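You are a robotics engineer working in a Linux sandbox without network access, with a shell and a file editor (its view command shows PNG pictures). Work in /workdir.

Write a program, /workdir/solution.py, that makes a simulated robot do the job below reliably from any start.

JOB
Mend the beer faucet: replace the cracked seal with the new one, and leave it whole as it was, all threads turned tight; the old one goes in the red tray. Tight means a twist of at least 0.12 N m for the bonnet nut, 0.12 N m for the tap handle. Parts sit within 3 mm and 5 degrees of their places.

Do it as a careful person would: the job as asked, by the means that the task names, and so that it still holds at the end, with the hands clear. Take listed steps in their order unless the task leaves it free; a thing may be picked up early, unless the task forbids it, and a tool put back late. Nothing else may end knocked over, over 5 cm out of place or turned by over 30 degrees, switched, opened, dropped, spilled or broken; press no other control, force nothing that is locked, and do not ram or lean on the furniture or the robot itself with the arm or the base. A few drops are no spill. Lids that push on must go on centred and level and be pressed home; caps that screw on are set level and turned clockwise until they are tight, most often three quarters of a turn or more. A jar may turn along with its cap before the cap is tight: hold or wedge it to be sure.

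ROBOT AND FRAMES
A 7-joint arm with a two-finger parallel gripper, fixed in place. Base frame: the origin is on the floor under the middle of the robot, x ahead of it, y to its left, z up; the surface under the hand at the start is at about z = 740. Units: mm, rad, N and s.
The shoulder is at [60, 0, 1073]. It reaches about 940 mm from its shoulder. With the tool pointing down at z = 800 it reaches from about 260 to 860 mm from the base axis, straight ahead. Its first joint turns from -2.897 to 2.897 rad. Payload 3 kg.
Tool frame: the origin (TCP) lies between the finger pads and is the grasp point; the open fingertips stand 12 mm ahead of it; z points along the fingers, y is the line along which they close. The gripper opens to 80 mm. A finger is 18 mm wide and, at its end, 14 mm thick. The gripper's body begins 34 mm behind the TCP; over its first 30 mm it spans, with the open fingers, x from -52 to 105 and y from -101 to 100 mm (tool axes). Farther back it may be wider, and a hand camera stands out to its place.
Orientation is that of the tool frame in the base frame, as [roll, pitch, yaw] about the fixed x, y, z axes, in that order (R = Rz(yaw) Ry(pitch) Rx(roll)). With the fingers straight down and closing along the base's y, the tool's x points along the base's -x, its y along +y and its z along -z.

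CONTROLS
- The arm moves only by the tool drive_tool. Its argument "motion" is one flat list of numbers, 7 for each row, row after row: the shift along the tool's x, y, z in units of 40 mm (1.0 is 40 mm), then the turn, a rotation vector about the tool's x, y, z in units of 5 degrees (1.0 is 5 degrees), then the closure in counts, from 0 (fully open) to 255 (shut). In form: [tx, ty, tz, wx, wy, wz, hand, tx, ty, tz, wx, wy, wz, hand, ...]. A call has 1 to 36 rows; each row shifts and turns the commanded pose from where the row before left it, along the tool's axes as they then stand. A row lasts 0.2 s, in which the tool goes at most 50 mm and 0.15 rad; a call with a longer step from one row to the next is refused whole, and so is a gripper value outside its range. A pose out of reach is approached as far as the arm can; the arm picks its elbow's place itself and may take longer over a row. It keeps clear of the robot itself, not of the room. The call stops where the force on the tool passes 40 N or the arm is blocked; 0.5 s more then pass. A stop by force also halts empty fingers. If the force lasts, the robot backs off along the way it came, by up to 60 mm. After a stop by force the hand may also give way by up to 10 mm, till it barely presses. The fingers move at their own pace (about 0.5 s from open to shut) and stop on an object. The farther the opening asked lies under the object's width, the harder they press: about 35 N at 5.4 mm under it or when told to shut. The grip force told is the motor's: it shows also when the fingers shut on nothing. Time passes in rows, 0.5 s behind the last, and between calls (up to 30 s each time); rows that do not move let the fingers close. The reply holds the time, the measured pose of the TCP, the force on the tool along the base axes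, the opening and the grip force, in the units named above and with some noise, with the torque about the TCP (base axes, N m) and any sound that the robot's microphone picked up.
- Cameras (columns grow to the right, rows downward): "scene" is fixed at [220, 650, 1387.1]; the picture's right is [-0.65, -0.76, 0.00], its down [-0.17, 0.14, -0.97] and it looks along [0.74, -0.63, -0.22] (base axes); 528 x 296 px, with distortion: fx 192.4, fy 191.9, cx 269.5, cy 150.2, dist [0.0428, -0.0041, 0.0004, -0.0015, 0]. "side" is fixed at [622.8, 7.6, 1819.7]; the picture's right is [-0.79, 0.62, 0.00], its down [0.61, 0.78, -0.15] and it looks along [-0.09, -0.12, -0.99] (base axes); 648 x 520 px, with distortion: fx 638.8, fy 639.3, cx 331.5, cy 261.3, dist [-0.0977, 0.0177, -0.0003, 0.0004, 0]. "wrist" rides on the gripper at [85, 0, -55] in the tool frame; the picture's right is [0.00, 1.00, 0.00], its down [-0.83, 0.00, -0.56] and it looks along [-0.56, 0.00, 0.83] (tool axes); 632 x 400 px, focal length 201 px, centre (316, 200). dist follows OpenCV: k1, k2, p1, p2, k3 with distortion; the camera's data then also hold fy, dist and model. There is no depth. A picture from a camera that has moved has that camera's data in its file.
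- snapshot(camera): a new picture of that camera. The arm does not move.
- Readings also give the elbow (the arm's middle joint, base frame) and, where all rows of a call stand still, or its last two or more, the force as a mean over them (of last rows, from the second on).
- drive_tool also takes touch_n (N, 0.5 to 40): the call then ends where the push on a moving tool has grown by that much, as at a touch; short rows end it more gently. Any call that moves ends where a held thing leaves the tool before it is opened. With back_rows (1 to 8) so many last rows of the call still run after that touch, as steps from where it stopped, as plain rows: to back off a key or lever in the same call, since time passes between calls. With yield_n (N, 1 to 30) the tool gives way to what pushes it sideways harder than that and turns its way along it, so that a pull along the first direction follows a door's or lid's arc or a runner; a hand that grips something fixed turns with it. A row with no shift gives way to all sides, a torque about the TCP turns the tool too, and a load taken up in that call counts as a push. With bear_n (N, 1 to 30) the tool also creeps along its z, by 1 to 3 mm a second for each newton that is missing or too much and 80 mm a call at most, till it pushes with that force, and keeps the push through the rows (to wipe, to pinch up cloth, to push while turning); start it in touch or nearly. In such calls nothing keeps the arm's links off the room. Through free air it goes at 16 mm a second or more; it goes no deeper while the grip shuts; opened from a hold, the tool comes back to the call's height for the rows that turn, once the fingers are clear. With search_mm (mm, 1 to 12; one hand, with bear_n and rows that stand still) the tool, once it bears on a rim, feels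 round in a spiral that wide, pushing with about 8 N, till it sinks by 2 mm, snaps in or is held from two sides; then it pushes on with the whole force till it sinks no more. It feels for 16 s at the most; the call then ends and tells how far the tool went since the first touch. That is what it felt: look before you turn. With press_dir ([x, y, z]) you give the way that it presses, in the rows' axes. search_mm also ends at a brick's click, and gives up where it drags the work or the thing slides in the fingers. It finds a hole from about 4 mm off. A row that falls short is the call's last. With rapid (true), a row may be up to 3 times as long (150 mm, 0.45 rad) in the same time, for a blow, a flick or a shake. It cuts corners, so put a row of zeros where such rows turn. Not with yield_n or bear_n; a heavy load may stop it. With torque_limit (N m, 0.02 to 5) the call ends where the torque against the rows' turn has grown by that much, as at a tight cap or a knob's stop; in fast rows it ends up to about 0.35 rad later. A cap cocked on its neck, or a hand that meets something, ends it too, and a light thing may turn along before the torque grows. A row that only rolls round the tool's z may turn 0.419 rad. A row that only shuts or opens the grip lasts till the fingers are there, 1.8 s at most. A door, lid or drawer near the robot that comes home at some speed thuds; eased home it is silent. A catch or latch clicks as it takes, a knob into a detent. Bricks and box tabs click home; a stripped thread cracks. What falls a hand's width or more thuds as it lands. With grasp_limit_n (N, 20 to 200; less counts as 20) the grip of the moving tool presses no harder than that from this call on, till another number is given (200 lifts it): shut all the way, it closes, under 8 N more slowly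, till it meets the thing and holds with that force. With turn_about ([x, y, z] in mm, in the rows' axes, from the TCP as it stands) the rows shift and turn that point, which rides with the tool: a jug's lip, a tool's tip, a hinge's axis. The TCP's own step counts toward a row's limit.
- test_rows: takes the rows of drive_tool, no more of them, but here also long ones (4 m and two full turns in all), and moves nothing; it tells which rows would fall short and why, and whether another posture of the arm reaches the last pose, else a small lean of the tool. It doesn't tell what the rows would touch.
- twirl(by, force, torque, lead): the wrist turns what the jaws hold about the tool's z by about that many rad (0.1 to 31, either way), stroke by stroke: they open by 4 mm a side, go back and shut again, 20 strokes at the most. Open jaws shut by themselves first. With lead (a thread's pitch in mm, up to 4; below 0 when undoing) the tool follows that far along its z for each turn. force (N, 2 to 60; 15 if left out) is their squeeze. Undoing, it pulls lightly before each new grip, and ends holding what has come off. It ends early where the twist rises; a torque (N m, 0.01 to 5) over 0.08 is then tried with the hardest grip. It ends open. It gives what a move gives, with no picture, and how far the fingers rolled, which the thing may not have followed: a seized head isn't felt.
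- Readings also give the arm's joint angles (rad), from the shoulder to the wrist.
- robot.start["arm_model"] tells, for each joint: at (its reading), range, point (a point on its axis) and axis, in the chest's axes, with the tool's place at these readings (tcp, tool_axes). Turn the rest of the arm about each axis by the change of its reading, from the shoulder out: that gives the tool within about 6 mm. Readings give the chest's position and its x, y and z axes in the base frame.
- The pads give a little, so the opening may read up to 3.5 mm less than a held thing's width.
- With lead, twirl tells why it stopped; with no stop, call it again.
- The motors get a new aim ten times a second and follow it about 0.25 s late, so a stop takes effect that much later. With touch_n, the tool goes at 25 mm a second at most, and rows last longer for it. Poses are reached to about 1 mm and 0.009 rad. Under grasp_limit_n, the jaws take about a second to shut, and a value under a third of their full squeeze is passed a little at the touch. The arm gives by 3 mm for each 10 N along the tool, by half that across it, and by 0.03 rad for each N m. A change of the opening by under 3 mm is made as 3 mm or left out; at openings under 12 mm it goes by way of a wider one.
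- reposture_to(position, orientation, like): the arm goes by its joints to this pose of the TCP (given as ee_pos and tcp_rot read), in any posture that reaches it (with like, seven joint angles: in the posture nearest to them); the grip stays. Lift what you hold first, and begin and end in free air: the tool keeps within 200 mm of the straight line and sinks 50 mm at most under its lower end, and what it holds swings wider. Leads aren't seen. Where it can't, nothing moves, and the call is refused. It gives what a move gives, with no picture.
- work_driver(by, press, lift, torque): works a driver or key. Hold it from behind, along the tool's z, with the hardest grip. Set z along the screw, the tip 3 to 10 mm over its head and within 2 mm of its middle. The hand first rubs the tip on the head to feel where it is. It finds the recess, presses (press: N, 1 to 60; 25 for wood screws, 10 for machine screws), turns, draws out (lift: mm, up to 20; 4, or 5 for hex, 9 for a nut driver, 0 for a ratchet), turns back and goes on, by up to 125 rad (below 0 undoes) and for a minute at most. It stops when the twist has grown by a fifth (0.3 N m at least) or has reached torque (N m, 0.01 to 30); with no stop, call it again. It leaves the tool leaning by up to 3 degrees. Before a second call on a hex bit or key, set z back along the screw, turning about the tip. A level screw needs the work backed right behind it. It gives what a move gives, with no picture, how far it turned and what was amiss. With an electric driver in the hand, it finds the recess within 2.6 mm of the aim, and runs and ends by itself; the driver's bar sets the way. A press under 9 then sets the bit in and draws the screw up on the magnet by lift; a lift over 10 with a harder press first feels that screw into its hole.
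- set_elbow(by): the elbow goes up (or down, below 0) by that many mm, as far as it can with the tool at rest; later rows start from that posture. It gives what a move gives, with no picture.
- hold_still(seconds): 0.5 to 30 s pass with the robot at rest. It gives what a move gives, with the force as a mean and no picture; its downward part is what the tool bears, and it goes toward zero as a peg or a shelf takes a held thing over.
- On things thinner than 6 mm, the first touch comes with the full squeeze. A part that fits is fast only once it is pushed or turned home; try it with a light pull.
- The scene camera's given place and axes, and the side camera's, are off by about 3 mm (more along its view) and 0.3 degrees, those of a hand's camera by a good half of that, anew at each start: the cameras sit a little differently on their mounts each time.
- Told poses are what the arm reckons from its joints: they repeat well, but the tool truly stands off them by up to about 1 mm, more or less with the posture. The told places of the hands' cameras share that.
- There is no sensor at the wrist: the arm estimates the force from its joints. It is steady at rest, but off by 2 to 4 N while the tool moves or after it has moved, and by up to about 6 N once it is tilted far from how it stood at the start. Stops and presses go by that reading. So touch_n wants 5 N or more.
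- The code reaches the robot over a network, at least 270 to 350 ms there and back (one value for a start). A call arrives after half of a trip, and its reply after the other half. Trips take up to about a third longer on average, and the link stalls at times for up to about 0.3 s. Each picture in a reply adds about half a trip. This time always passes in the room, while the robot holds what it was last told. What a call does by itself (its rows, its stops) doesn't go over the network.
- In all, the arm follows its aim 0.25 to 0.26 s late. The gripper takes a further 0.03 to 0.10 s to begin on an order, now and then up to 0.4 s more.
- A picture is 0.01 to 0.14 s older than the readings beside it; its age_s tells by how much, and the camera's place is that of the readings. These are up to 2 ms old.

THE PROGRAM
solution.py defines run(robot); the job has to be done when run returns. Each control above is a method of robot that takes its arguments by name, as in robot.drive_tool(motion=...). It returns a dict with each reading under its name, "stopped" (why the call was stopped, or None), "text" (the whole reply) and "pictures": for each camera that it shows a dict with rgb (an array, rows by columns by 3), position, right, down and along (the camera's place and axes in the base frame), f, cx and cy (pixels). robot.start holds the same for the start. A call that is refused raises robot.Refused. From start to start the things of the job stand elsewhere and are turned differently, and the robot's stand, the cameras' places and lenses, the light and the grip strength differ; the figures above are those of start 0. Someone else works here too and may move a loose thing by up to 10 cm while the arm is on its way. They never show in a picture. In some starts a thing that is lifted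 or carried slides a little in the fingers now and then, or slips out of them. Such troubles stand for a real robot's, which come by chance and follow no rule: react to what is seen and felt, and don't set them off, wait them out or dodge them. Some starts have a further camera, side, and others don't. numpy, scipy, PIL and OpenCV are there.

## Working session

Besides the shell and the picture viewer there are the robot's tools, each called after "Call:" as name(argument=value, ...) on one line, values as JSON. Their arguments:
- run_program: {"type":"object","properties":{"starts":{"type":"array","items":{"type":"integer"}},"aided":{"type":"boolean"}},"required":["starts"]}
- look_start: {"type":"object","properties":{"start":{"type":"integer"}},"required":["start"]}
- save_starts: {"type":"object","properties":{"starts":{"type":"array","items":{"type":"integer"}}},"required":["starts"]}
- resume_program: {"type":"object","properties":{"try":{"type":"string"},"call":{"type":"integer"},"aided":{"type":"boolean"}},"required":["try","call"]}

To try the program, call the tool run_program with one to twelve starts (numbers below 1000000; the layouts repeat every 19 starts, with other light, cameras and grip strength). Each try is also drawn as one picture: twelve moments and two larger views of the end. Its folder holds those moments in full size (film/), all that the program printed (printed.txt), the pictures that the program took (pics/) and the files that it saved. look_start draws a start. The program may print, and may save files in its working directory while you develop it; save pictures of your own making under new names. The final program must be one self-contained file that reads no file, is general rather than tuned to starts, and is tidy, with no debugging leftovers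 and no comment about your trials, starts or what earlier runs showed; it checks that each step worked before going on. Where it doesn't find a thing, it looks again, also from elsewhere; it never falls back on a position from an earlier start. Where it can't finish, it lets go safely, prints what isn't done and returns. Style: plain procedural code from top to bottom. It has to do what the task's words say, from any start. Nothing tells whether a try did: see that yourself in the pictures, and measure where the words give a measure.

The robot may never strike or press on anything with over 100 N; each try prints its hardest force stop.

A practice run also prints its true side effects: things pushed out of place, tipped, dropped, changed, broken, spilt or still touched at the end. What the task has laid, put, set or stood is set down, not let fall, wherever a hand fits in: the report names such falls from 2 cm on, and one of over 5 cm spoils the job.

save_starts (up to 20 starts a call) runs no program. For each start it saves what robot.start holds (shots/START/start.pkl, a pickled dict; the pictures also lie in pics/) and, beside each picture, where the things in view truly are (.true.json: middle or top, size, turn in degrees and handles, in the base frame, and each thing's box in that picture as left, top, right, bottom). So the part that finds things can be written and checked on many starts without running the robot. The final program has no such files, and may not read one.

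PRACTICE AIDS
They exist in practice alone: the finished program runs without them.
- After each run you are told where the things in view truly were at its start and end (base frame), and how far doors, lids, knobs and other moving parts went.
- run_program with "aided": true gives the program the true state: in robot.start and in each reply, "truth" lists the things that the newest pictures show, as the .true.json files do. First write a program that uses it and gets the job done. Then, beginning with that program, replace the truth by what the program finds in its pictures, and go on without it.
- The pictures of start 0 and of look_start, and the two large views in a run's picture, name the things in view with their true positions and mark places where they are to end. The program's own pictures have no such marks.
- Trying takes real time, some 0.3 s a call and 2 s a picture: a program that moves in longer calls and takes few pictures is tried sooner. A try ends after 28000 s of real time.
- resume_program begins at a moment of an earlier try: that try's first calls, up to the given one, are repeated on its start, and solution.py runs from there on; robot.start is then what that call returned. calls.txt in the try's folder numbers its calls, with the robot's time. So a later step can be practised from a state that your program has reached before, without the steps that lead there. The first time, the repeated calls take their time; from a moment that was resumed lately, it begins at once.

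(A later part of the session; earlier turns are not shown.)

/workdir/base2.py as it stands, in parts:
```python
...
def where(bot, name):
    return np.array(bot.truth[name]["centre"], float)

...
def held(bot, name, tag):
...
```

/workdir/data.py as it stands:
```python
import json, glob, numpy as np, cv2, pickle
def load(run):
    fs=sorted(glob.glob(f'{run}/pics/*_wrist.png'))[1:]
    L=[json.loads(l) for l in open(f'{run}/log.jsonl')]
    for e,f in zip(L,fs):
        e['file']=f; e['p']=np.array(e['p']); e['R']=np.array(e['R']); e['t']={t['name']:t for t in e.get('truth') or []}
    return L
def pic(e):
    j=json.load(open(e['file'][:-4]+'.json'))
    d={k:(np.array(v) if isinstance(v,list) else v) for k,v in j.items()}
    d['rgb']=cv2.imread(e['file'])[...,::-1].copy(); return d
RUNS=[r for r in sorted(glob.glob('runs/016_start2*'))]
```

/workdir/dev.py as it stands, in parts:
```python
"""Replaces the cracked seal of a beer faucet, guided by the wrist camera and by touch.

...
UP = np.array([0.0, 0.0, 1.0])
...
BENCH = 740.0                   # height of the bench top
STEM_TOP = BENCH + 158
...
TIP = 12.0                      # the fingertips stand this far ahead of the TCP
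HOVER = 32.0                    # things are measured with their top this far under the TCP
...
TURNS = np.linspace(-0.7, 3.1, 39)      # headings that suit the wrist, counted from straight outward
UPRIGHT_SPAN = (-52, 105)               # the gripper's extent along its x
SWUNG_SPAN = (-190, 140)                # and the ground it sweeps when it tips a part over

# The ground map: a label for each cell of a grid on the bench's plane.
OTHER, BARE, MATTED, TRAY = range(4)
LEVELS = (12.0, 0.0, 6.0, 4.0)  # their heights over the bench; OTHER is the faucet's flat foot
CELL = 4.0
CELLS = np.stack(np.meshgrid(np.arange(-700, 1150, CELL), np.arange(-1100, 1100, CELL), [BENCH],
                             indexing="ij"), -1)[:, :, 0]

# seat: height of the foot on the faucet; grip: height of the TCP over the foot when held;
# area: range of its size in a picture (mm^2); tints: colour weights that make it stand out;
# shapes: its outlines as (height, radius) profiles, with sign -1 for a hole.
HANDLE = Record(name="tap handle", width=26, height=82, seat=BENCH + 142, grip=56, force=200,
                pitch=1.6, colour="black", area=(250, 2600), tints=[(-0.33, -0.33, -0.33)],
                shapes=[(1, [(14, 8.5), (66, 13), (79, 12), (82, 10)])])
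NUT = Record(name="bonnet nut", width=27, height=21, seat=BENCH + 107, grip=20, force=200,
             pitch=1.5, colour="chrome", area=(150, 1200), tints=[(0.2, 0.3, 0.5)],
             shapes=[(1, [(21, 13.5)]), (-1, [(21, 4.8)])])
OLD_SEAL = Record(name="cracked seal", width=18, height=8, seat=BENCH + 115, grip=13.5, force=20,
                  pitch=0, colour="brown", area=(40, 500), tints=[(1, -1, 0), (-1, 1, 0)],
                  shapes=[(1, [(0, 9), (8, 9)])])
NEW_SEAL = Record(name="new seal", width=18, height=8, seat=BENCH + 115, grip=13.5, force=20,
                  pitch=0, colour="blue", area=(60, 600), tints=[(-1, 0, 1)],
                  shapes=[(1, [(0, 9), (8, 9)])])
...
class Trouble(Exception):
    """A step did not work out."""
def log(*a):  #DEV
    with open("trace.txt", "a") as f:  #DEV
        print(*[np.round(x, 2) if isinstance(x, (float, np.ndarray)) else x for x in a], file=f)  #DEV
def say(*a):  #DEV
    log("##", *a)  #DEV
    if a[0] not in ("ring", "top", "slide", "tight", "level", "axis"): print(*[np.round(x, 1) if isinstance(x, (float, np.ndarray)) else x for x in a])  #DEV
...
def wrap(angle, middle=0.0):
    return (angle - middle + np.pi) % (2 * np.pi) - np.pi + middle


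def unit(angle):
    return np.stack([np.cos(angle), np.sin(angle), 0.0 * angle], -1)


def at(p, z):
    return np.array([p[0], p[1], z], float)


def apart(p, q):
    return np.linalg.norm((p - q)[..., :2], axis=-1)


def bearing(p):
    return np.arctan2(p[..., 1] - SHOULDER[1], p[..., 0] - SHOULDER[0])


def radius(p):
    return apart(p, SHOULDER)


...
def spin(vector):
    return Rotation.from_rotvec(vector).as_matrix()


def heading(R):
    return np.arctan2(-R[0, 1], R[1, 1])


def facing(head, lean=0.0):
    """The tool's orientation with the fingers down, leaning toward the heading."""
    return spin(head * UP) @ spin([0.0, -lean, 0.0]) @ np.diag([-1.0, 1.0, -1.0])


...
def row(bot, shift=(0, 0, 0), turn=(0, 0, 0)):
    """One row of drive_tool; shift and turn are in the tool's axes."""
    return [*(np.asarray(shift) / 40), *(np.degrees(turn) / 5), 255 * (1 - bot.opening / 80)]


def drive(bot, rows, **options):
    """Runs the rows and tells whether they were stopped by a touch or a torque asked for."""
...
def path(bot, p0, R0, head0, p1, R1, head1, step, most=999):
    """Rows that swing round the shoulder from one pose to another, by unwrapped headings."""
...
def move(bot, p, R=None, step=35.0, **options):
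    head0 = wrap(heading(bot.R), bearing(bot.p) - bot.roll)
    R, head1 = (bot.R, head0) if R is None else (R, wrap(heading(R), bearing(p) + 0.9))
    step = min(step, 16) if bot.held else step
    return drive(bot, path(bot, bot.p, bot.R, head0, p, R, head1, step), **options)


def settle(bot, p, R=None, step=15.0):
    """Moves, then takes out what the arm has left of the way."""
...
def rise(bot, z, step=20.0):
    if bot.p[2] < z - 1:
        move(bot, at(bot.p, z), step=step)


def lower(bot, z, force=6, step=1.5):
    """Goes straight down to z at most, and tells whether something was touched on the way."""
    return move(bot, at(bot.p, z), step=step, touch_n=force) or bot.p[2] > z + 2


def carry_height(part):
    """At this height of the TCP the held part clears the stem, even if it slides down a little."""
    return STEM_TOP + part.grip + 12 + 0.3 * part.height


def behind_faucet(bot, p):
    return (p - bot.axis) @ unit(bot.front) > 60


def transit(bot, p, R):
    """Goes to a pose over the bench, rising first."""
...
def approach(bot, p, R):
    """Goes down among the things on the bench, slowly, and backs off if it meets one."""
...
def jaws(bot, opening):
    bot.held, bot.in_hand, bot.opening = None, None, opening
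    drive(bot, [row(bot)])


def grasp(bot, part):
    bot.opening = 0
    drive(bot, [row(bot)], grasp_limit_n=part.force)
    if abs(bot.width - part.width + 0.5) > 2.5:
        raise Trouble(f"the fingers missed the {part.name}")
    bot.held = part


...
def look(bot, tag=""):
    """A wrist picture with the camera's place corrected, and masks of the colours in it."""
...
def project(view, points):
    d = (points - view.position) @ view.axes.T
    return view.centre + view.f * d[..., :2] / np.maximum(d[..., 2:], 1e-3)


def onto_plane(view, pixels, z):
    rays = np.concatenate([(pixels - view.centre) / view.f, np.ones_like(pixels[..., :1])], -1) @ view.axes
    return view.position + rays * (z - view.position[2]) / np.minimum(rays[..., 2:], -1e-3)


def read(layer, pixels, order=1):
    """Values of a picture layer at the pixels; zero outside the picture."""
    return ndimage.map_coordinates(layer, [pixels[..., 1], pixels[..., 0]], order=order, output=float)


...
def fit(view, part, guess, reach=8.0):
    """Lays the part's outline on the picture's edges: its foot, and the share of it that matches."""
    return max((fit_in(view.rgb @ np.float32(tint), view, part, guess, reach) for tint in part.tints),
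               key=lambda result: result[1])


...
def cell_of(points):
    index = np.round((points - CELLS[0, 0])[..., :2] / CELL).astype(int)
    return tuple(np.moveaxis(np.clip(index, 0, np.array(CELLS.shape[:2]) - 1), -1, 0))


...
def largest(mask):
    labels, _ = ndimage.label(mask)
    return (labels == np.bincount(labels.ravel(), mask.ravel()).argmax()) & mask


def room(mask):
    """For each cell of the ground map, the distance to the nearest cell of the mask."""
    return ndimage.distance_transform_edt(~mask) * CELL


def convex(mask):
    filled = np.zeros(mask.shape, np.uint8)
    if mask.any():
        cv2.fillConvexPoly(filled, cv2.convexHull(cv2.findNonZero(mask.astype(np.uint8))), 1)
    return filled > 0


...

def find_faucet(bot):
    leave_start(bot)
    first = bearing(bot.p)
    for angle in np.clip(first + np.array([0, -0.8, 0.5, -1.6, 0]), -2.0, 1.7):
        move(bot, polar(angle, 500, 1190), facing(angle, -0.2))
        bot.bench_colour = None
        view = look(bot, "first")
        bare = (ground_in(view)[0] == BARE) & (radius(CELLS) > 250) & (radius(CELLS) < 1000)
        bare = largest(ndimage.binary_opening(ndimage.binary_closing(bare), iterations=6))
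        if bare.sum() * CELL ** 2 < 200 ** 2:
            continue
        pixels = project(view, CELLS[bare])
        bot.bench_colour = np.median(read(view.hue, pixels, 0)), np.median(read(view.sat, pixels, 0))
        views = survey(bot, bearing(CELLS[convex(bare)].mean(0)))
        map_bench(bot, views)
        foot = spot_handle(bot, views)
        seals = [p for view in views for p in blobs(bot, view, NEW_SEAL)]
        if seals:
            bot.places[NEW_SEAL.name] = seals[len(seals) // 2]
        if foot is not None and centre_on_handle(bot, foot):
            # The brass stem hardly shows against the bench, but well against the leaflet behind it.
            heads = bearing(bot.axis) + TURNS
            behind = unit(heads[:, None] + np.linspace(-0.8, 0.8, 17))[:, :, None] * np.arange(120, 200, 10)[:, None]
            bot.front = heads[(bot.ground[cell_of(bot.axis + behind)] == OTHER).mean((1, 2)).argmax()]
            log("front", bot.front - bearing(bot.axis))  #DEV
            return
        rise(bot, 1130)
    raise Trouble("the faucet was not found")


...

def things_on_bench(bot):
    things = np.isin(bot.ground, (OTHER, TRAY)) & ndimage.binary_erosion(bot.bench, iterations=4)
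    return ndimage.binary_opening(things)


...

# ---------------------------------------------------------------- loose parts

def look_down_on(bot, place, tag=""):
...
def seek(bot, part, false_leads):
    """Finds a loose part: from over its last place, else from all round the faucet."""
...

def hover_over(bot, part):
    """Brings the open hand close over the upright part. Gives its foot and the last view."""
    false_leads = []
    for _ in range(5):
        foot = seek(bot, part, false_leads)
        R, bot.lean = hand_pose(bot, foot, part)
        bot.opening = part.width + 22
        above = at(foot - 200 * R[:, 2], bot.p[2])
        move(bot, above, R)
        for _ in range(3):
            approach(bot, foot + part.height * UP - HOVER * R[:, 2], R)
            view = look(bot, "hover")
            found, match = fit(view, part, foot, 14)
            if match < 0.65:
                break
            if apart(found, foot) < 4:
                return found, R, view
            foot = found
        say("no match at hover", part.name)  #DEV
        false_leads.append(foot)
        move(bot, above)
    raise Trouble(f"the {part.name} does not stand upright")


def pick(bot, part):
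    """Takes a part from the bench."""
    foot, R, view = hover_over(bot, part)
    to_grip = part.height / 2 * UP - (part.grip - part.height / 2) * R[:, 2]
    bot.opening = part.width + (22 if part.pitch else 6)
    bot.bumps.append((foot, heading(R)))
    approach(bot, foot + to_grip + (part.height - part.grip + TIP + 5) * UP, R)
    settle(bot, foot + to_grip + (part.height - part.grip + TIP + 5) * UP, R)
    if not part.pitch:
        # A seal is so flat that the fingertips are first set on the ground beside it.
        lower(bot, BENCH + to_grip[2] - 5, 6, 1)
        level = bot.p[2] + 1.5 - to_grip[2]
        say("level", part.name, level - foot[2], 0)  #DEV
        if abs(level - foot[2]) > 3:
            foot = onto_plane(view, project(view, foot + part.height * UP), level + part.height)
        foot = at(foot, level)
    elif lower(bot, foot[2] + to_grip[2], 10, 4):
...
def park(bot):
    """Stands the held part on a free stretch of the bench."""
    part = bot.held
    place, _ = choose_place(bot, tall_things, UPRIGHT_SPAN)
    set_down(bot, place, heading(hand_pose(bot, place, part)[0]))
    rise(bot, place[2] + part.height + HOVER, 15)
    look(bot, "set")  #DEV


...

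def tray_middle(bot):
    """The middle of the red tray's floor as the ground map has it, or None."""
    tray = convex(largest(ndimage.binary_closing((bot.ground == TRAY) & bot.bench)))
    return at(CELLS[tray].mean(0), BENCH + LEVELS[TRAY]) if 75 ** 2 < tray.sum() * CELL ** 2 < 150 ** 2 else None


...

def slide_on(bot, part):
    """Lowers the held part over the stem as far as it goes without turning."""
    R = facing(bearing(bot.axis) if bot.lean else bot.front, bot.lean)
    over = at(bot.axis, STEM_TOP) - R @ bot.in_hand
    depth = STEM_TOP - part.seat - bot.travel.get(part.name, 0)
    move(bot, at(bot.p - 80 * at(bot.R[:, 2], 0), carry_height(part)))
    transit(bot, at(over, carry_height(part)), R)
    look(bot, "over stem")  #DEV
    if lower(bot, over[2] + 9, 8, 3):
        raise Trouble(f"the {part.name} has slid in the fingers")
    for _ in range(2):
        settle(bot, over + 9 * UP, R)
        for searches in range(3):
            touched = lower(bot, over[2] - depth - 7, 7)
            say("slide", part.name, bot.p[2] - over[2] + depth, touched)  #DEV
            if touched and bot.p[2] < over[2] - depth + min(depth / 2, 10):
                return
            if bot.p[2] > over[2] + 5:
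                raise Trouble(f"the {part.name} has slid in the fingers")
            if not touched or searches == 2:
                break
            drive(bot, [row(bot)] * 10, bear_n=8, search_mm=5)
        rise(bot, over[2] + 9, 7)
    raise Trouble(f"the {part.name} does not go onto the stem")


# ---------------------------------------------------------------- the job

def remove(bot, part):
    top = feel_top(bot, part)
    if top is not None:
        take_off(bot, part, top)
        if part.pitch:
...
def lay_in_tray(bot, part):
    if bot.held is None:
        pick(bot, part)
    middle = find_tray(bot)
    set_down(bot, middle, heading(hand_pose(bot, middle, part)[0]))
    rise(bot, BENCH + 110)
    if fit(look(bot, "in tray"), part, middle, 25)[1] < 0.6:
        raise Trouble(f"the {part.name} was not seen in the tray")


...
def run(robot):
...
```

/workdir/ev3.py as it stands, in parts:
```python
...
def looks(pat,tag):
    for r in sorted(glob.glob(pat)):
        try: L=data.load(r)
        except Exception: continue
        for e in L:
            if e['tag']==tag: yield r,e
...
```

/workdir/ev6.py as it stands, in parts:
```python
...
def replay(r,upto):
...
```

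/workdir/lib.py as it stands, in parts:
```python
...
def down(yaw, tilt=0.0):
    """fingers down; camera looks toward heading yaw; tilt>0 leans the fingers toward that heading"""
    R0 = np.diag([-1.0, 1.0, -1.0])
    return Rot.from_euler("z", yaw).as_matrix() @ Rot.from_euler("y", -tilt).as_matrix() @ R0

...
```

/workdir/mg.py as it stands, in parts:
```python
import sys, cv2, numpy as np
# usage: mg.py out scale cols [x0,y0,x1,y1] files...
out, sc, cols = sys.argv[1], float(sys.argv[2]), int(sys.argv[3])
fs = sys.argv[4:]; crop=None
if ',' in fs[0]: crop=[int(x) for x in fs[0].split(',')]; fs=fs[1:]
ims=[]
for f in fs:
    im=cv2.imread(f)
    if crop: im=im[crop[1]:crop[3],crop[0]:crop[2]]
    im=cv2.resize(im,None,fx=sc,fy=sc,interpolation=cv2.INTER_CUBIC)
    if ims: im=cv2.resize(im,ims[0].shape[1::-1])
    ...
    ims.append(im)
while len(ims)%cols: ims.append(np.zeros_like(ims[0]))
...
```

View /workdir/v/a.png

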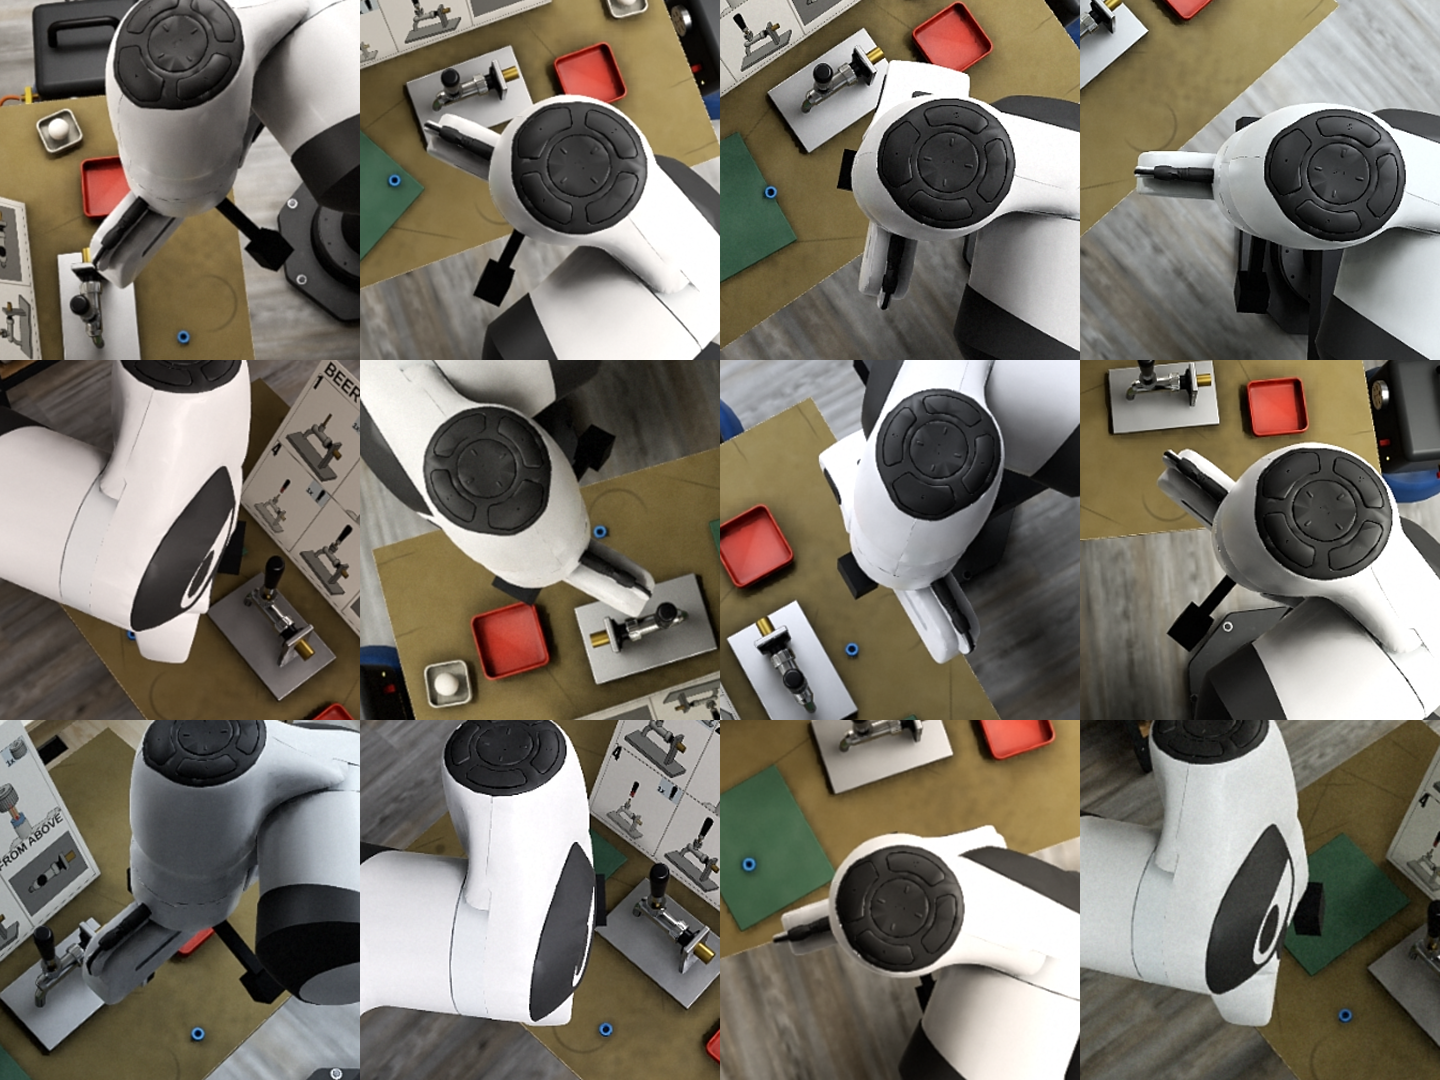

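```bash
cd /workdir && python - <<'E'
import glob,json,numpy as np
np.set_printoptions(precision=0,suppress=True,linewidth=200)
rows={}
for d in sorted(glob.glob('shots/*')):
    T={}
    for f in glob.glob(d+'/pics/*.true.json'):
        j=json.load(open(f)); j=j if isinstance(j,list) else j.get('things',j)
        for t in j: T[t['name']]=t
    if 'beer faucet' not in T or 'tap handle' not in T: continue
    key=lambda t:np.array(t.get('centre',t.get('middle',t.get('top'))))
    ax=key(T['tap handle']); a=np.radians(T['beer faucet']['yaw']+90)
    M=np.array([[np.cos(a),np.sin(a),0],[-np.sin(a),np.cos(a),0],[0,0,1]])
    for n,t in T.items():
        rows.setdefault(n,[]).append([*(M@(key(t)-ax*[1,1,0])),(t.get('yaw',0)-T['beer faucet']['yaw']+180)%360-180,*(list(t.get('size',[]))+[0,0,0])[:3]])
for n,r in rows.items(): r=np.array(r); print(n,len(r),r.min(0),r.max(0))
E
python - <<'E'
import sys; sys.path.insert(0,'/workdir')
import os; os.chdir('/workdir')
from ev6 import *
ims=[]
for r in sorted(glob.glob('runs/02[67]_*'))[:18]:
    bot,L,V=replay(r,4)
    yaw=[e['t']['beer faucet']['yaw'] for e in L if 'beer faucet' in e['t']][0]; a=np.radians(yaw+90)
    f,l=np.meshgrid(np.arange(330,-260,-2.),np.arange(410,-410,-2.),indexing='ij')
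    P=bot.axis+f[...,None]*unit(a)+l[...,None]*unit(a+np.pi/2)
    col=np.array([(200,200,200),(40,110,130),(40,120,20),(30,30,220)],np.uint8)
    im=col[bot.ground[cell_of(P)]].copy(); cv2.rectangle(im,(205-35,165-30),(205+60,165+30),(255,0,0),1); cv2.circle(im,(205,165),2,(0,0,0),-1)
    cv2.putText(im,f'{r[-3:]} {np.degrees(bot.front-a):.0f}',(3,14),0,.5,(0,0,0),1); ims.append(im)
cv2.imwrite('v/a.png',np.vstack([np.hstack(ims[k:k+3]) for k in range(0,18,3)]))
E
```

```text
new seal 9 [-187. -108.  744. -164.   18.   18.    8.] [-96. 261. 750.  36.  18.  18.   8.]
bonnet nut 9 [  0.   0. 857.   0.  27.  27.  21.] [  0.   0. 857.   0.  27.  27.  21.]
tap handle 9 [  0.   0. 923.   0.  26.  26.  82.] [  0.   0. 923.   0.  26.  26.  82.]
faucet scrap 9 [ -40. -226.  744.    0.   94.   94.    0.] [ -40. -225.  744.    0.   94.   94.    0.]
beer faucet 9 [  0. -25. 819.   0. 190. 120. 158.] [  0. -25. 819.   0. 190. 120. 158.]
red tray 4 [ -40. -226.  752.    0.  100.  100.   25.] [ -40. -225.  752.    0.  100.  100.   25.]
faucet leaflet 1 [191.  21. 873.   2. 420. 193. 265.] [191.  21. 873.   2. 420. 193. 265.]
```

View /workdir/v/a.png

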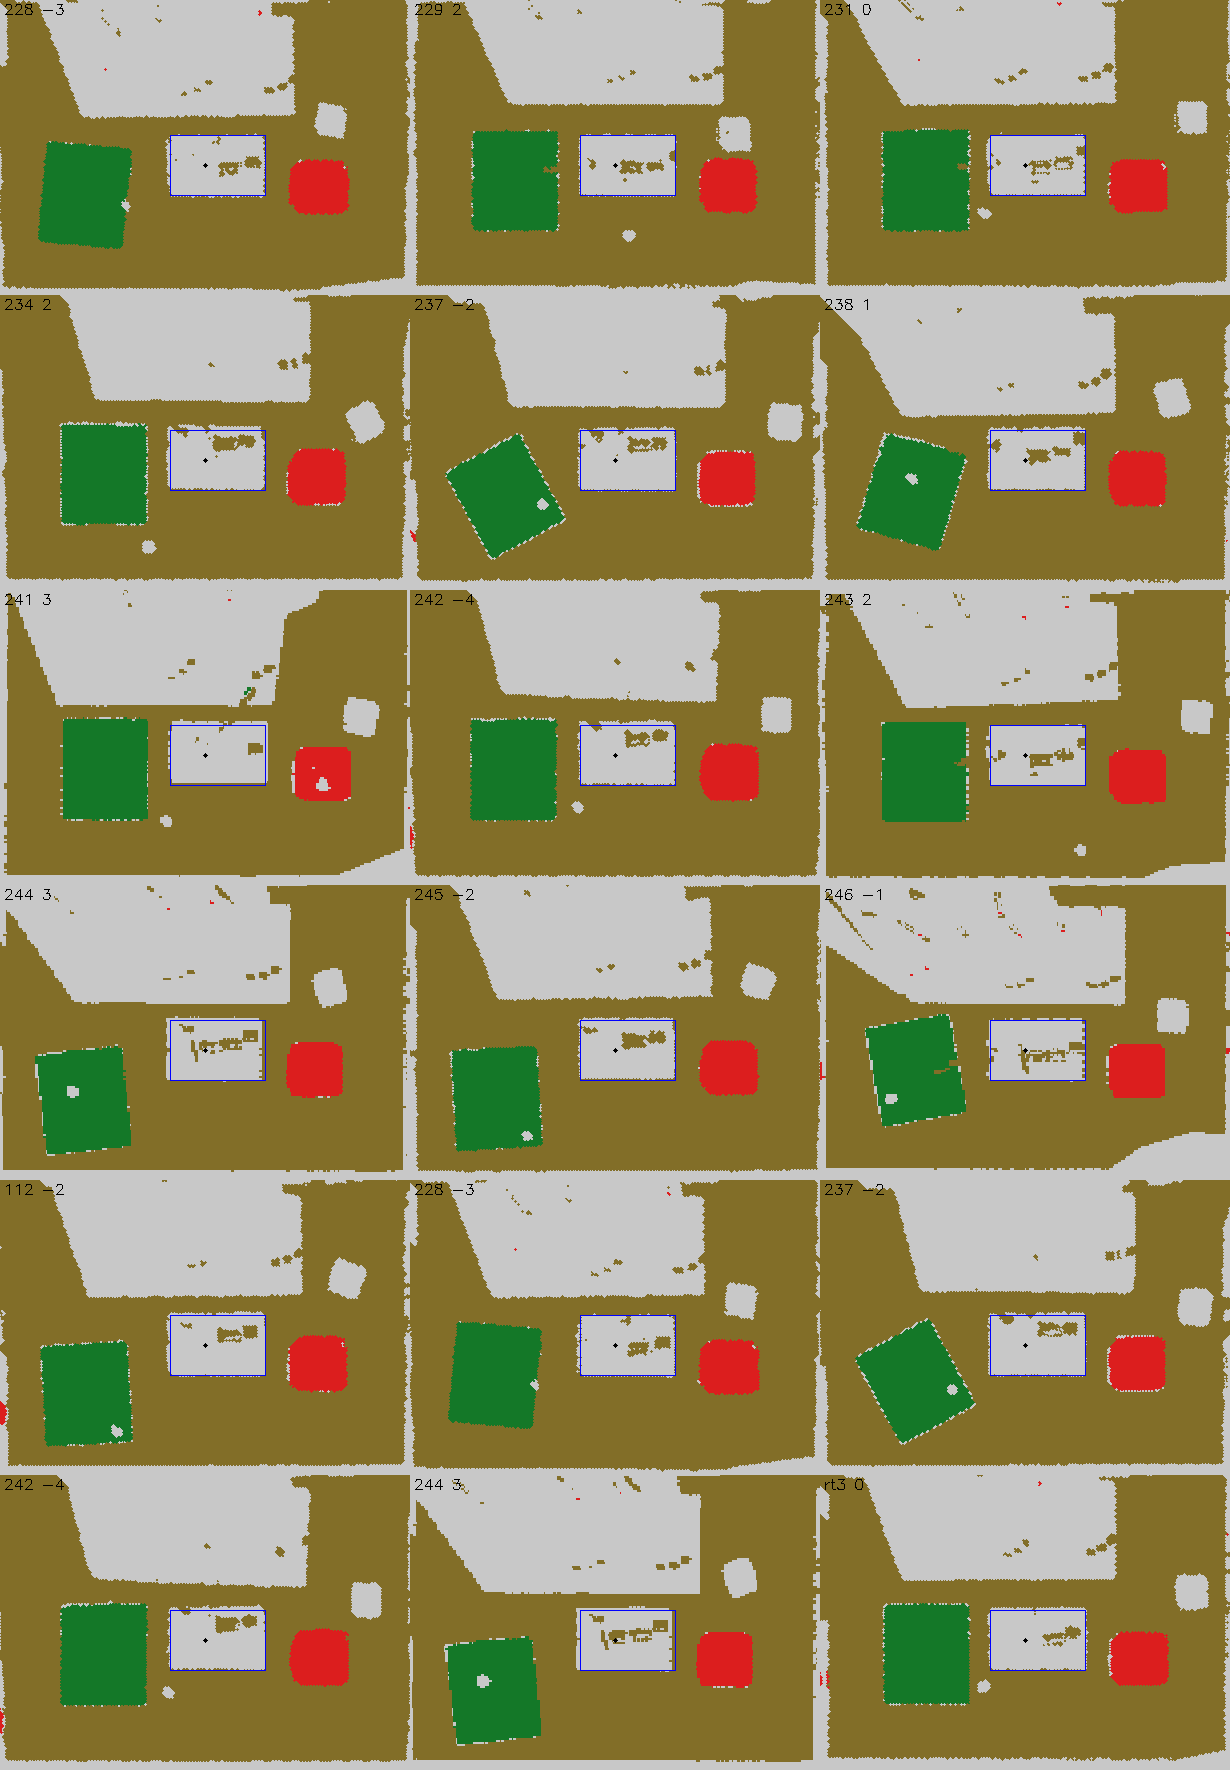

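```bash
cd /workdir && python - <<'E'
from ev3 import *
import subprocess
fs=[];
for r,e in looks('runs/02[67]_*','over stem'):
    t=e['t'].get(e['held'])
    if t and e['held']=='tap handle':
        h=e['R'].T@(np.array(t['centre'])-e['p']); fs.append(e['file']); print(r,e['n'],h,t['tilt'])
subprocess.run(['python3','mg.py','v/a.png','2.5','7','276,150,356,300',*fs])
E
```

```text
runs/026_start228 39 [-5.87 -0.9  20.31] 0
runs/026_start228 48 [-5.58 -0.08 21.52] 1
runs/026_start228 57 [-5.94 -0.74 21.51] 0
runs/026_start228 66 [-5.67  0.14 21.43] 1
runs/026_start228 75 [-5.85 -0.97 20.92] 1
runs/026_start229 39 [ 0.38 -0.19 16.1 ] 1
runs/026_start231 39 [-1.06 -0.34 14.7 ] 0
runs/026_start234 39 [ 1.22  0.31 25.9 ] 1
runs/026_start234 49 [ 0.35 -0.93 15.5 ] 1
runs/026_start244 45 [-0.43  1.46 13.7 ] 1
runs/026_start246 39 [ 0.11  0.32 15.  ] 1
runs/027_start112 51 [ 0.09  0.29 15.1 ] 1
runs/027_start228 50 [ 0.3   0.29 14.8 ] 1
runs/027_start237 51 [ 0.02 -0.29 15.1 ] 0
runs/027_start242 51 [-0.31 -0.52 15.5 ] 1
runs/027_start244 53 [ 0.76  1.26 27.01] 1
runs/027_start244 64 [ 1.49 -0.77 21.6 ] 3
runs/027_start3 50 [-0.32  0.31 15.4 ] 0
```

View /workdir/v/a.png

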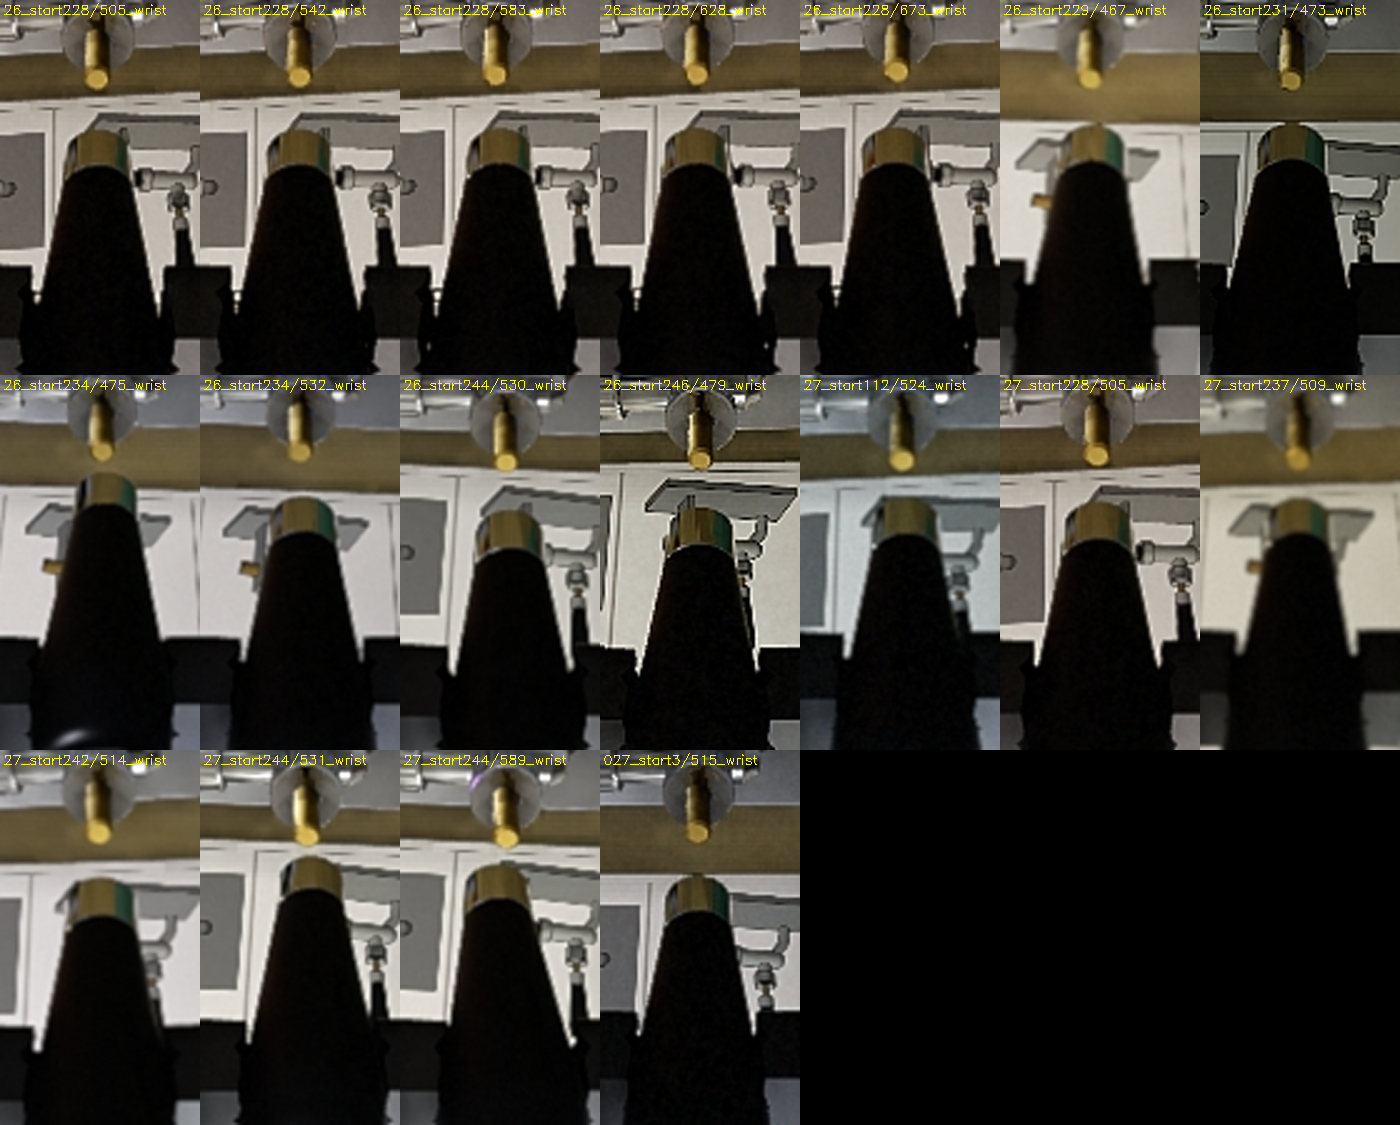

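```bash
cd /workdir && python - <<'E'
import re
s=open('dev.py').read()
def sub(a,b,new):
    global s
    i=s.index(a); j=s.index(b,i); s=s[:i]+new+s[j:]
def rep(a,b):
    global s
    assert s.count(a)==1,(a,s.count(a)); s=s.replace(a,b)

rep('''UPRIGHT_SPAN = (-52, 105)               # the gripper's extent along its x
SWUNG_SPAN = (-190, 140)                # and the ground it sweeps when it tips a part over
''','''FORWARD, BACKWARD = 0.43, -0.77         # how far the hand can lean while it is near the bench
''')
rep('''LEVELS = (12.0, 0.0, 6.0, 4.0)  # their heights over the bench; OTHER is the faucet's flat foot
''','''LEVELS = np.array([0.0, 0.0, 6.0, 4.0])         # their heights over the bench
''')
rep('''# seat: height of the foot''','''# The faucet as blocks about its stem: (half width, from, to toward the spout, height).
FAUCET = [(60, -120, 70, 12), (16, -112, 54, 128), (28, -88, -60, 128), (8, -8, 8, 160)]

# seat: height of the foot''')
rep('''    return ndimage.distance_transform_edt(~mask) * CELL
''','''    return cv2.distanceTransform(np.uint8(~mask), cv2.DIST_L2, cv2.DIST_MASK_PRECISE) * CELL
''')
sub('''            # The brass stem hardly shows''','''            log("front"''','''            bot.front = find_front(bot)
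''')
rep('''def find_faucet(bot):''','''def find_front(bot):
    """The heading from which the faucet is seen side on, spout to the left, by the edges of its plate."""
    half, start, end, _ = FAUCET[0]
    heads = np.radians(np.arange(360))
    scores = 0
    for margin in (-8, -4, 4, 8):
        edge = [(-half - margin, y, 0) for y in np.linspace(start, end, 30)]
        edge += [(x, y, 0) for x in np.linspace(-half, half, 15) for y in (start - margin, end + margin)]
        points = bot.axis + np.array(edge) @ spin(-heads[:, None] * UP)
        scores = scores + np.sign(margin) * (bot.ground[cell_of(points)] != OTHER).mean(1)
    return wrap(heads[scores.argmax()], bearing(bot.axis))


def find_faucet(bot):''')

sub('def things_on_bench','# ---------------------------------------------------------------- loose parts','''def relief(bot, without):
    """Heights over the bench of all that stands on it, without one of the loose parts."""
    ahead, left = ((CELLS - bot.axis) @ unit(bot.front + turn) for turn in (0, np.pi / 2))
    faucet = np.max([height * ((np.abs(ahead) < half) & (left > start) & (left < end))
                     for half, start, end, height in FAUCET], 0)
    heights = np.where(faucet > 0, faucet, LEVELS[bot.ground])
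    tray = convex(largest((bot.ground == TRAY) & bot.bench))
    heights[tray] = np.where(room(~tray)[tray] < 14, 25, LEVELS[TRAY])
    things = (bot.ground == OTHER) & (room(~bot.bench) > 16) & (room(faucet > 0) > 8) & ~tray
    labels, _ = ndimage.label(ndimage.binary_opening(things))
    things = (labels > 0) & (np.bincount(labels.ravel())[labels] * CELL ** 2 > 3000)
    heights[things] = 40
    leaflet = largest(things & behind_faucet(bot, CELLS))
    if leaflet.any():
        heights[leaflet] = 40 * np.ceil(np.clip((ahead[leaflet] - ahead[leaflet].min()) / 20, 1, 7))
    for part in (HANDLE, NUT, OLD_SEAL, NEW_SEAL):
        if part is not without and part.name in bot.places:
            heights[apart(CELLS, bot.places[part.name]) < part.width / 2 + 3] += part.height
    return heights


def hand_shape(lean, opening):
    """Points on the underside of the fingers, gripper, camera and wrist, from the TCP, at heading 0."""
    points = [(x, side * (opening / 2 + y), z) for x in (-9, 9) for side in (-1, 1)
              for y, z in ((0, 7), (14, 7), (26, -22))]
    points += [(x, y, -34) for x in (-28, 0, 28) for y in np.linspace(-101, 101, 15)]
    points += [(x, y, -38) for x in (-52, 50, 70, 88, 105) for y in (-20, 0, 20)]
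    points += [55 * unit(angle) + z * UP for angle in np.arange(0, 6.2, 0.35) for z in (-100, -170, -240)]
    return np.array(points) @ facing(0, lean).T


def clearance_gauge(heights):
    """Gives a function that tells how far a shape at a place stays clear of the relief, by heading."""
    levels = np.unique(heights)
    gaps = [np.minimum(room(heights >= level), 25) - np.minimum(room(heights < level), 50) for level in levels]
    gaps = np.array(gaps + [np.full(heights.shape, 25)])

    def clearance(shape, place, headings):
        points = place + shape @ spin(-headings[:, None] * UP)
        return gaps[(np.searchsorted(levels, points[..., 2] - BENCH - 3), *cell_of(points))].min(1)
    return clearance


def strain(place, headings, lean):
    """How badly the headings suit the arm at a place, with the hand leaning so."""
    turns = wrap(headings - bearing(place), 0.9)
    wrist = radius(place) - 210 * np.sin(lean) * np.cos(turns)
    return 2 * np.abs(turns) + 60 * (np.abs(turns - 1) > 2.4) + 3 * np.maximum(np.abs(wrist - 535) - 225, 0)


def on_ground(bot, place, part):
    """The place at the height of what a part there lies on."""
    around = relief(bot, part)[cell_of(place + (part.width / 2 + 9) * unit(np.linspace(0, 2 * np.pi, 24)))]
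    return at(place, BENCH + np.sort(np.minimum(around, FAUCET[0][3]))[12])


def hand_pose(bot, part, tcp, headings=None, leans=(0.0, 0.12, 0.24, 0.35)):
    """The heading and lean that keep the hand clearest of what is round a part on the bench."""
    headings = bearing(tcp) + TURNS if headings is None else headings
    clearance = clearance_gauge(relief(bot, part))
    scores = []
    for lean in leans:
        gap = clearance(hand_shape(lean, part.width + 16), tcp, headings)
        score = gap + 3 * np.minimum(gap - 8, 0) - strain(tcp, headings, lean) - 50 * lean
        for p, tried in bot.bumps:
            score -= 60 * (apart(p, tcp) < 15) * (np.abs(wrap(headings - tried)) < 0.45)
        scores.append(score)
    lean, head = np.unravel_index(np.argmax(scores), np.shape(scores))
    log("  heading", wrap(headings[head] - bearing(tcp), 0.9), leans[lean], clearance(hand_shape(leans[lean], part.width + 16), tcp, headings)[head], np.max(scores))  #DEV
    return headings[head], leans[lean]


def free_places(bot, part, poses):
    """Flat places with room for the hand in the poses (height, lean), as (place, heading), the safest first."""
    heights = relief(bot, part)
    clearance = clearance_gauge(heights)
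    shape = np.vstack([hand_shape(lean, part.width + 24) + height * UP for height, lean in poses])
    flat = np.maximum(room(bot.ground != BARE), room(bot.ground != MATTED)) > 32
    usable = flat & bot.bench & (np.abs(radius(CELLS) - 530) < 210) & (bearing(CELLS) < 1.6)
    spacing = np.minimum(room((bot.ground == TRAY) & bot.bench) + 80, 160)
    for name, place in bot.places.items():
        spacing = np.minimum(spacing, apart(CELLS, place) + (0 if HANDLE.name in (name, part.name) else 70))
    score = spacing + np.minimum(room(~bot.bench), 150) - 0.1 * apart(CELLS, bot.axis)
    score -= 80 * behind_faucet(bot, CELLS)
    for place in (CELLS + heights[..., None] * UP)[usable][np.argsort(-score[usable])][::3]:
        headings = bearing(place) + TURNS
        merit = clearance(shape, place, headings) - np.max([strain(place, headings, lean) for _, lean in poses], 0)
        if merit.max() > 16:
            yield place, headings[merit.argmax()]


''')

sub('def hover_over','def tray_middle','''def hover_over(bot, part):
    """Brings the open hand close over the part. Gives its foot, the hand's orientation and the last view."""
    false_leads = []
    for _ in range(8):
        foot = seek(bot, part, false_leads)
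        head, bot.lean = hand_pose(bot, part, foot + part.grip * UP)
        R = facing(head, bot.lean)
        bot.opening = part.width + 22
        above = at(foot - 200 * R[:, 2], bot.p[2])
        move(bot, above, R)
        for _ in range(3):
            approach(bot, foot + part.height * UP - HOVER * R[:, 2], R)
            view = look(bot, "hover")
            found, match = fit(view, part, foot, 14)
            if match < 0.65:
                break
            if apart(found, foot) < 4:
                return found, R, view
            foot = found
        say("no match at hover", part.name)  #DEV
        false_leads.append(foot)
        move(bot, above)
    raise Trouble(f"the {part.name} does not stand upright")


def pick(bot, part):
    """Takes a part from the bench."""
    foot, R, view = hover_over(bot, part)
    to_grip = part.height / 2 * UP - (part.grip - part.height / 2) * R[:, 2]
    bot.opening = part.width + (16 if part.pitch else 6)
    bot.bumps.append((foot, heading(R)))
    ready = foot + to_grip - (part.height - part.grip + TIP + 5) * (R[:, 2] if part.pitch else -UP)
    approach(bot, ready, R)
    settle(bot, ready, R)
    if not part.pitch:
        # A seal is so flat that the fingertips are first set on the ground beside it.
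        lower(bot, BENCH + to_grip[2] - 5, 6, 1)
        level = bot.p[2] + 1.5 - to_grip[2]
        say("level", part.name, level - foot[2], 0)  #DEV
        if abs(level - foot[2]) > 3:
            foot = onto_plane(view, project(view, foot + part.height * UP), level + part.height)
        foot = at(foot, level)
    else:
        approach(bot, foot + to_grip, R)
    settle(bot, foot + to_grip, R)
    grasp(bot, part)
    bot.bumps.pop()
    bot.in_hand = bot.R.T @ (foot - bot.p) * [1, 0, 1]
    look(bot, "gripped")  #DEV
    move(bot, bot.p + 25 * UP - 40 * at(R[:, 2], 0), step=10)


def set_down(bot, foot, head):
    """Lowers the held part until it stands at the foot given, and lets go of it there."""
    part = bot.held
    R = facing(head, bot.lean)
    goal = foot - R @ bot.in_hand
    slack = 14 + part.height / 3
    transit(bot, at(goal, bot.p[2]), R)
    approach(bot, goal + (slack + 4) * UP, R)
    touched = lower(bot, goal[2] - 8)
    log("  set", part.name, bot.p - goal, touched)  #DEV
    if not touched or bot.p[2] > goal[2] + slack:
        raise Trouble(f"the {part.name} found no footing")
    jaws(bot, part.width + 20)
    bot.places[part.name] = foot


def choose_place(bot, poses):
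    """A free place for the held part, checked from above, and a heading that has room there."""
    bot.places.pop(bot.held.name, None)
    seen = []
    for _ in range(5):
        options = list(islice(free_places(bot, bot.held, poses), 150))
        for place, head in options:
            if any(apart(place, looked_at) < 25 for looked_at in seen):
                log("  spot", place, head - bearing(place))  #DEV
                return place, head
        seen.append(options[0][0] if options else bot.axis + 170 * unit(bot.front + 2 + 0.6 * len(seen)))
        look_down_on(bot, seen[-1], "spot")
    raise Trouble(f"there is no room for the {bot.held.name}")


def park(bot):
    """Stands the held part on a free stretch of the bench."""
    part = bot.held
    place, head = choose_place(bot, [(part.grip, bot.lean), (part.grip, 0.0)])
    set_down(bot, place, head)
    rise(bot, place[2] + part.height + HOVER, 15)
    look(bot, "set")  #DEV


def tip_over(bot, part, middle, way):
    """Turns a fallen part toward upright. middle: the ground under where it is to be gripped;
    way: the heading from its foot to its top, or None if it is upside down."""
    grip = part.width / 2 + 4
    head, bot.lean = hand_pose(bot, part, middle + grip * UP, None if way is None else way + np.array([0, np.pi]))
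    R = facing(head, bot.lean)
    bot.opening = part.width + 24
    rise(bot, carry_height(NUT))
    move(bot, at(middle - 200 * R[:, 2], bot.p[2]), R)
    approach(bot, middle + grip * UP, R)
    grasp(bot, part)
    bot.in_hand = bot.R.T @ (grip * -UP)
    move(bot, bot.p + 25 * UP - 40 * at(R[:, 2], 0), step=10)

    # A short part falls the rest of the way by itself; the handle is swung all the way up.
    swing = np.pi / 2 if part is HANDLE else FORWARD - BACKWARD
    top_ahead = way is None or np.cos(way - head) > 0
    first, second = (BACKWARD, BACKWARD + swing) if top_ahead else (FORWARD, FORWARD - swing)
    place, head = choose_place(bot, [(grip, bot.lean), (grip + 3, first), (max(0.8 * part.height, grip + 3), second)])
    set_down(bot, place, head)
    look(bot, "laid")  #DEV
    approach(bot, place + (grip + 3) * UP, facing(head, first))
    grasp(bot, part)
    look(bot, "leaned")  #DEV
    rise(bot, bot.p[2] + 0.8 * part.height)
    move(bot, bot.p, facing(head, second))
    look(bot, "swung")  #DEV
    lower(bot, place[2] + grip - 5)
    jaws(bot, part.width + 24)
    move(bot, bot.p - 45 * bot.R[:, 2], step=10)
    look(bot, "tipped")  #DEV
    move(bot, at(bot.p, carry_height(NUT)))
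    bot.way = head


''')
rep('''    set_down(bot, middle, heading(hand_pose(bot, middle, part)[0]))
''','''    set_down(bot, middle, hand_pose(bot, part, middle + part.grip * UP, leans=[bot.lean])[0])
''')
sub('def slide_on','# ---------------------------------------------------------------- the job','''def slide_on(bot, part):
    """Lowers the held part over the stem as far as it goes without turning."""
    R = facing(bearing(bot.axis) if bot.lean else bot.front, bot.lean)
    over = at(bot.axis, STEM_TOP) - R @ bot.in_hand
    depth = STEM_TOP - part.seat - bot.travel.get(part.name, 0)
    move(bot, at(bot.p - 80 * at(bot.R[:, 2], 0), carry_height(part)))
    transit(bot, at(over, carry_height(part)), R)
    look(bot, "over stem")  #DEV
    for _ in range(3):
        if not lower(bot, over[2] + 9, 8, 3):
            settle(bot, over + 9 * UP, R)
            for searches in range(2):
                touched = lower(bot, over[2] - depth - 7, 7)
                say("slide", part.name, bot.p[2] - over[2] + depth, touched)  #DEV
                if touched and bot.p[2] < over[2] - depth + 0.38 * depth + 1:
                    return
                if not touched or searches or bot.p[2] > over[2] + 4:
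                    break
                drive(bot, [row(bot)] * 10, bear_n=8, search_mm=5, press_dir=list(-bot.R[2]))
        # It may have slid down in the fingers: setting its rim on the stem's top tells how far.
        rise(bot, max(bot.p[2] + depth, over[2]) + 5, 7)
        move(bot, at(over + part.rim * unit(heading(R)), bot.p[2]))
        if lower(bot, over[2] - 5, 6):
            say("slid", part.name, bot.p[2] - over[2])  #DEV
            over[2] = bot.p[2]
            bot.in_hand = R.T @ (at(bot.axis, STEM_TOP) - over)
        rise(bot, over[2] + 12, 7)
        move(bot, at(over, bot.p[2]))
    raise Trouble(f"the {part.name} does not go onto the stem")


''')
rep('grip=56, force=200,','grip=56, rim=6.5, force=200,')
rep('grip=20, force=200,','grip=20, rim=12, force=200,')
s=s.replace('grip=13.5, force=20,','grip=13.5, rim=6.5, force=20,')
rep('''# area: range of its size''','''# rim: radius of its underside's rim; area: range of its size''')
open('dev.py','w').write(s)
h=open('h_common.py').read().replace('choose_place(bot, tall_things, UPRIGHT_SPAN)','choose_place(bot, [(part.grip, 0.0)])'); open('h_common.py','w').write(h)
h=open('h1.py').read().replace('R, bot.lean = hand_pose(bot, foot, part)','R = facing(hand_pose(bot, part, foot + 20 * UP, leans=[0])[0])'); open('h1.py','w').write(h)
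E
cat > ev8.py <<'E'
from ev6 import *
import time
ims=[]
for r in sorted(glob.glob('runs/02[57]_*'))[3:15]:
    bot,L,V=replay(r,4)
    yaw=[e['t']['beer faucet']['yaw'] for e in L if 'beer faucet' in e['t']][0]; a=np.radians(yaw+90)
    bot.front=find_front(bot); t0=time.time()
    bot.places={'new seal':at([e['t']['new seal']['centre'] for e in L if 'new seal' in e['t']][0],740)}
    marks=[]
    for part in (HANDLE,NUT):
        p,h=next(free_places(bot,part,[(part.grip,0)])); bot.places[part.name]=p; marks.append((p,h,(0,0,255)))
    for part,poses,c in ((NUT,[(17,0),(20,-.77),(20,.43)],(0,255,0)),(HANDLE,[(17,0),(20,-.77),(66,.8)],(255,0,0)),(HANDLE,[(17,0),(20,.43),(66,-1.14)],(255,255,0))):
        keep=bot.places.pop(part.name); o=next(free_places(bot,part,poses),None); bot.places[part.name]=keep
        if o: marks.append((*o,c))
        else: print('none',r,c)
    H=relief(bot,None)
    f,l=np.meshgrid(np.arange(330,-260,-2.),np.arange(410,-410,-2.),indexing='ij')
    P=bot.axis+f[...,None]*unit(a)+l[...,None]*unit(a+np.pi/2)
    im=cv2.cvtColor((np.sqrt(H[cell_of(P)]/280)*200+55*bot.bench[cell_of(P)]).astype(np.uint8),cv2.COLOR_GRAY2BGR)
    px=lambda p:(int(205-(p-bot.axis)@unit(a+np.pi/2)/2),int(165-(p-bot.axis)@unit(a)/2))
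    for p,h,c in marks: cv2.circle(im,px(p),4,c,1); cv2.line(im,px(p),px(p+50*unit(h)),c,1)
    cv2.putText(im,f'{r[-3:]} {np.degrees(wrap(bot.front-a)):.0f} {time.time()-t0:.1f}s',(3,14),0,.5,(0,255,255),1); ims.append(im)
cv2.imwrite('v/a.png',np.vstack([np.hstack(ims[k:k+3]) for k in range(0,12,3)]))
E
python ev8.py
```

```text
(no output)
```

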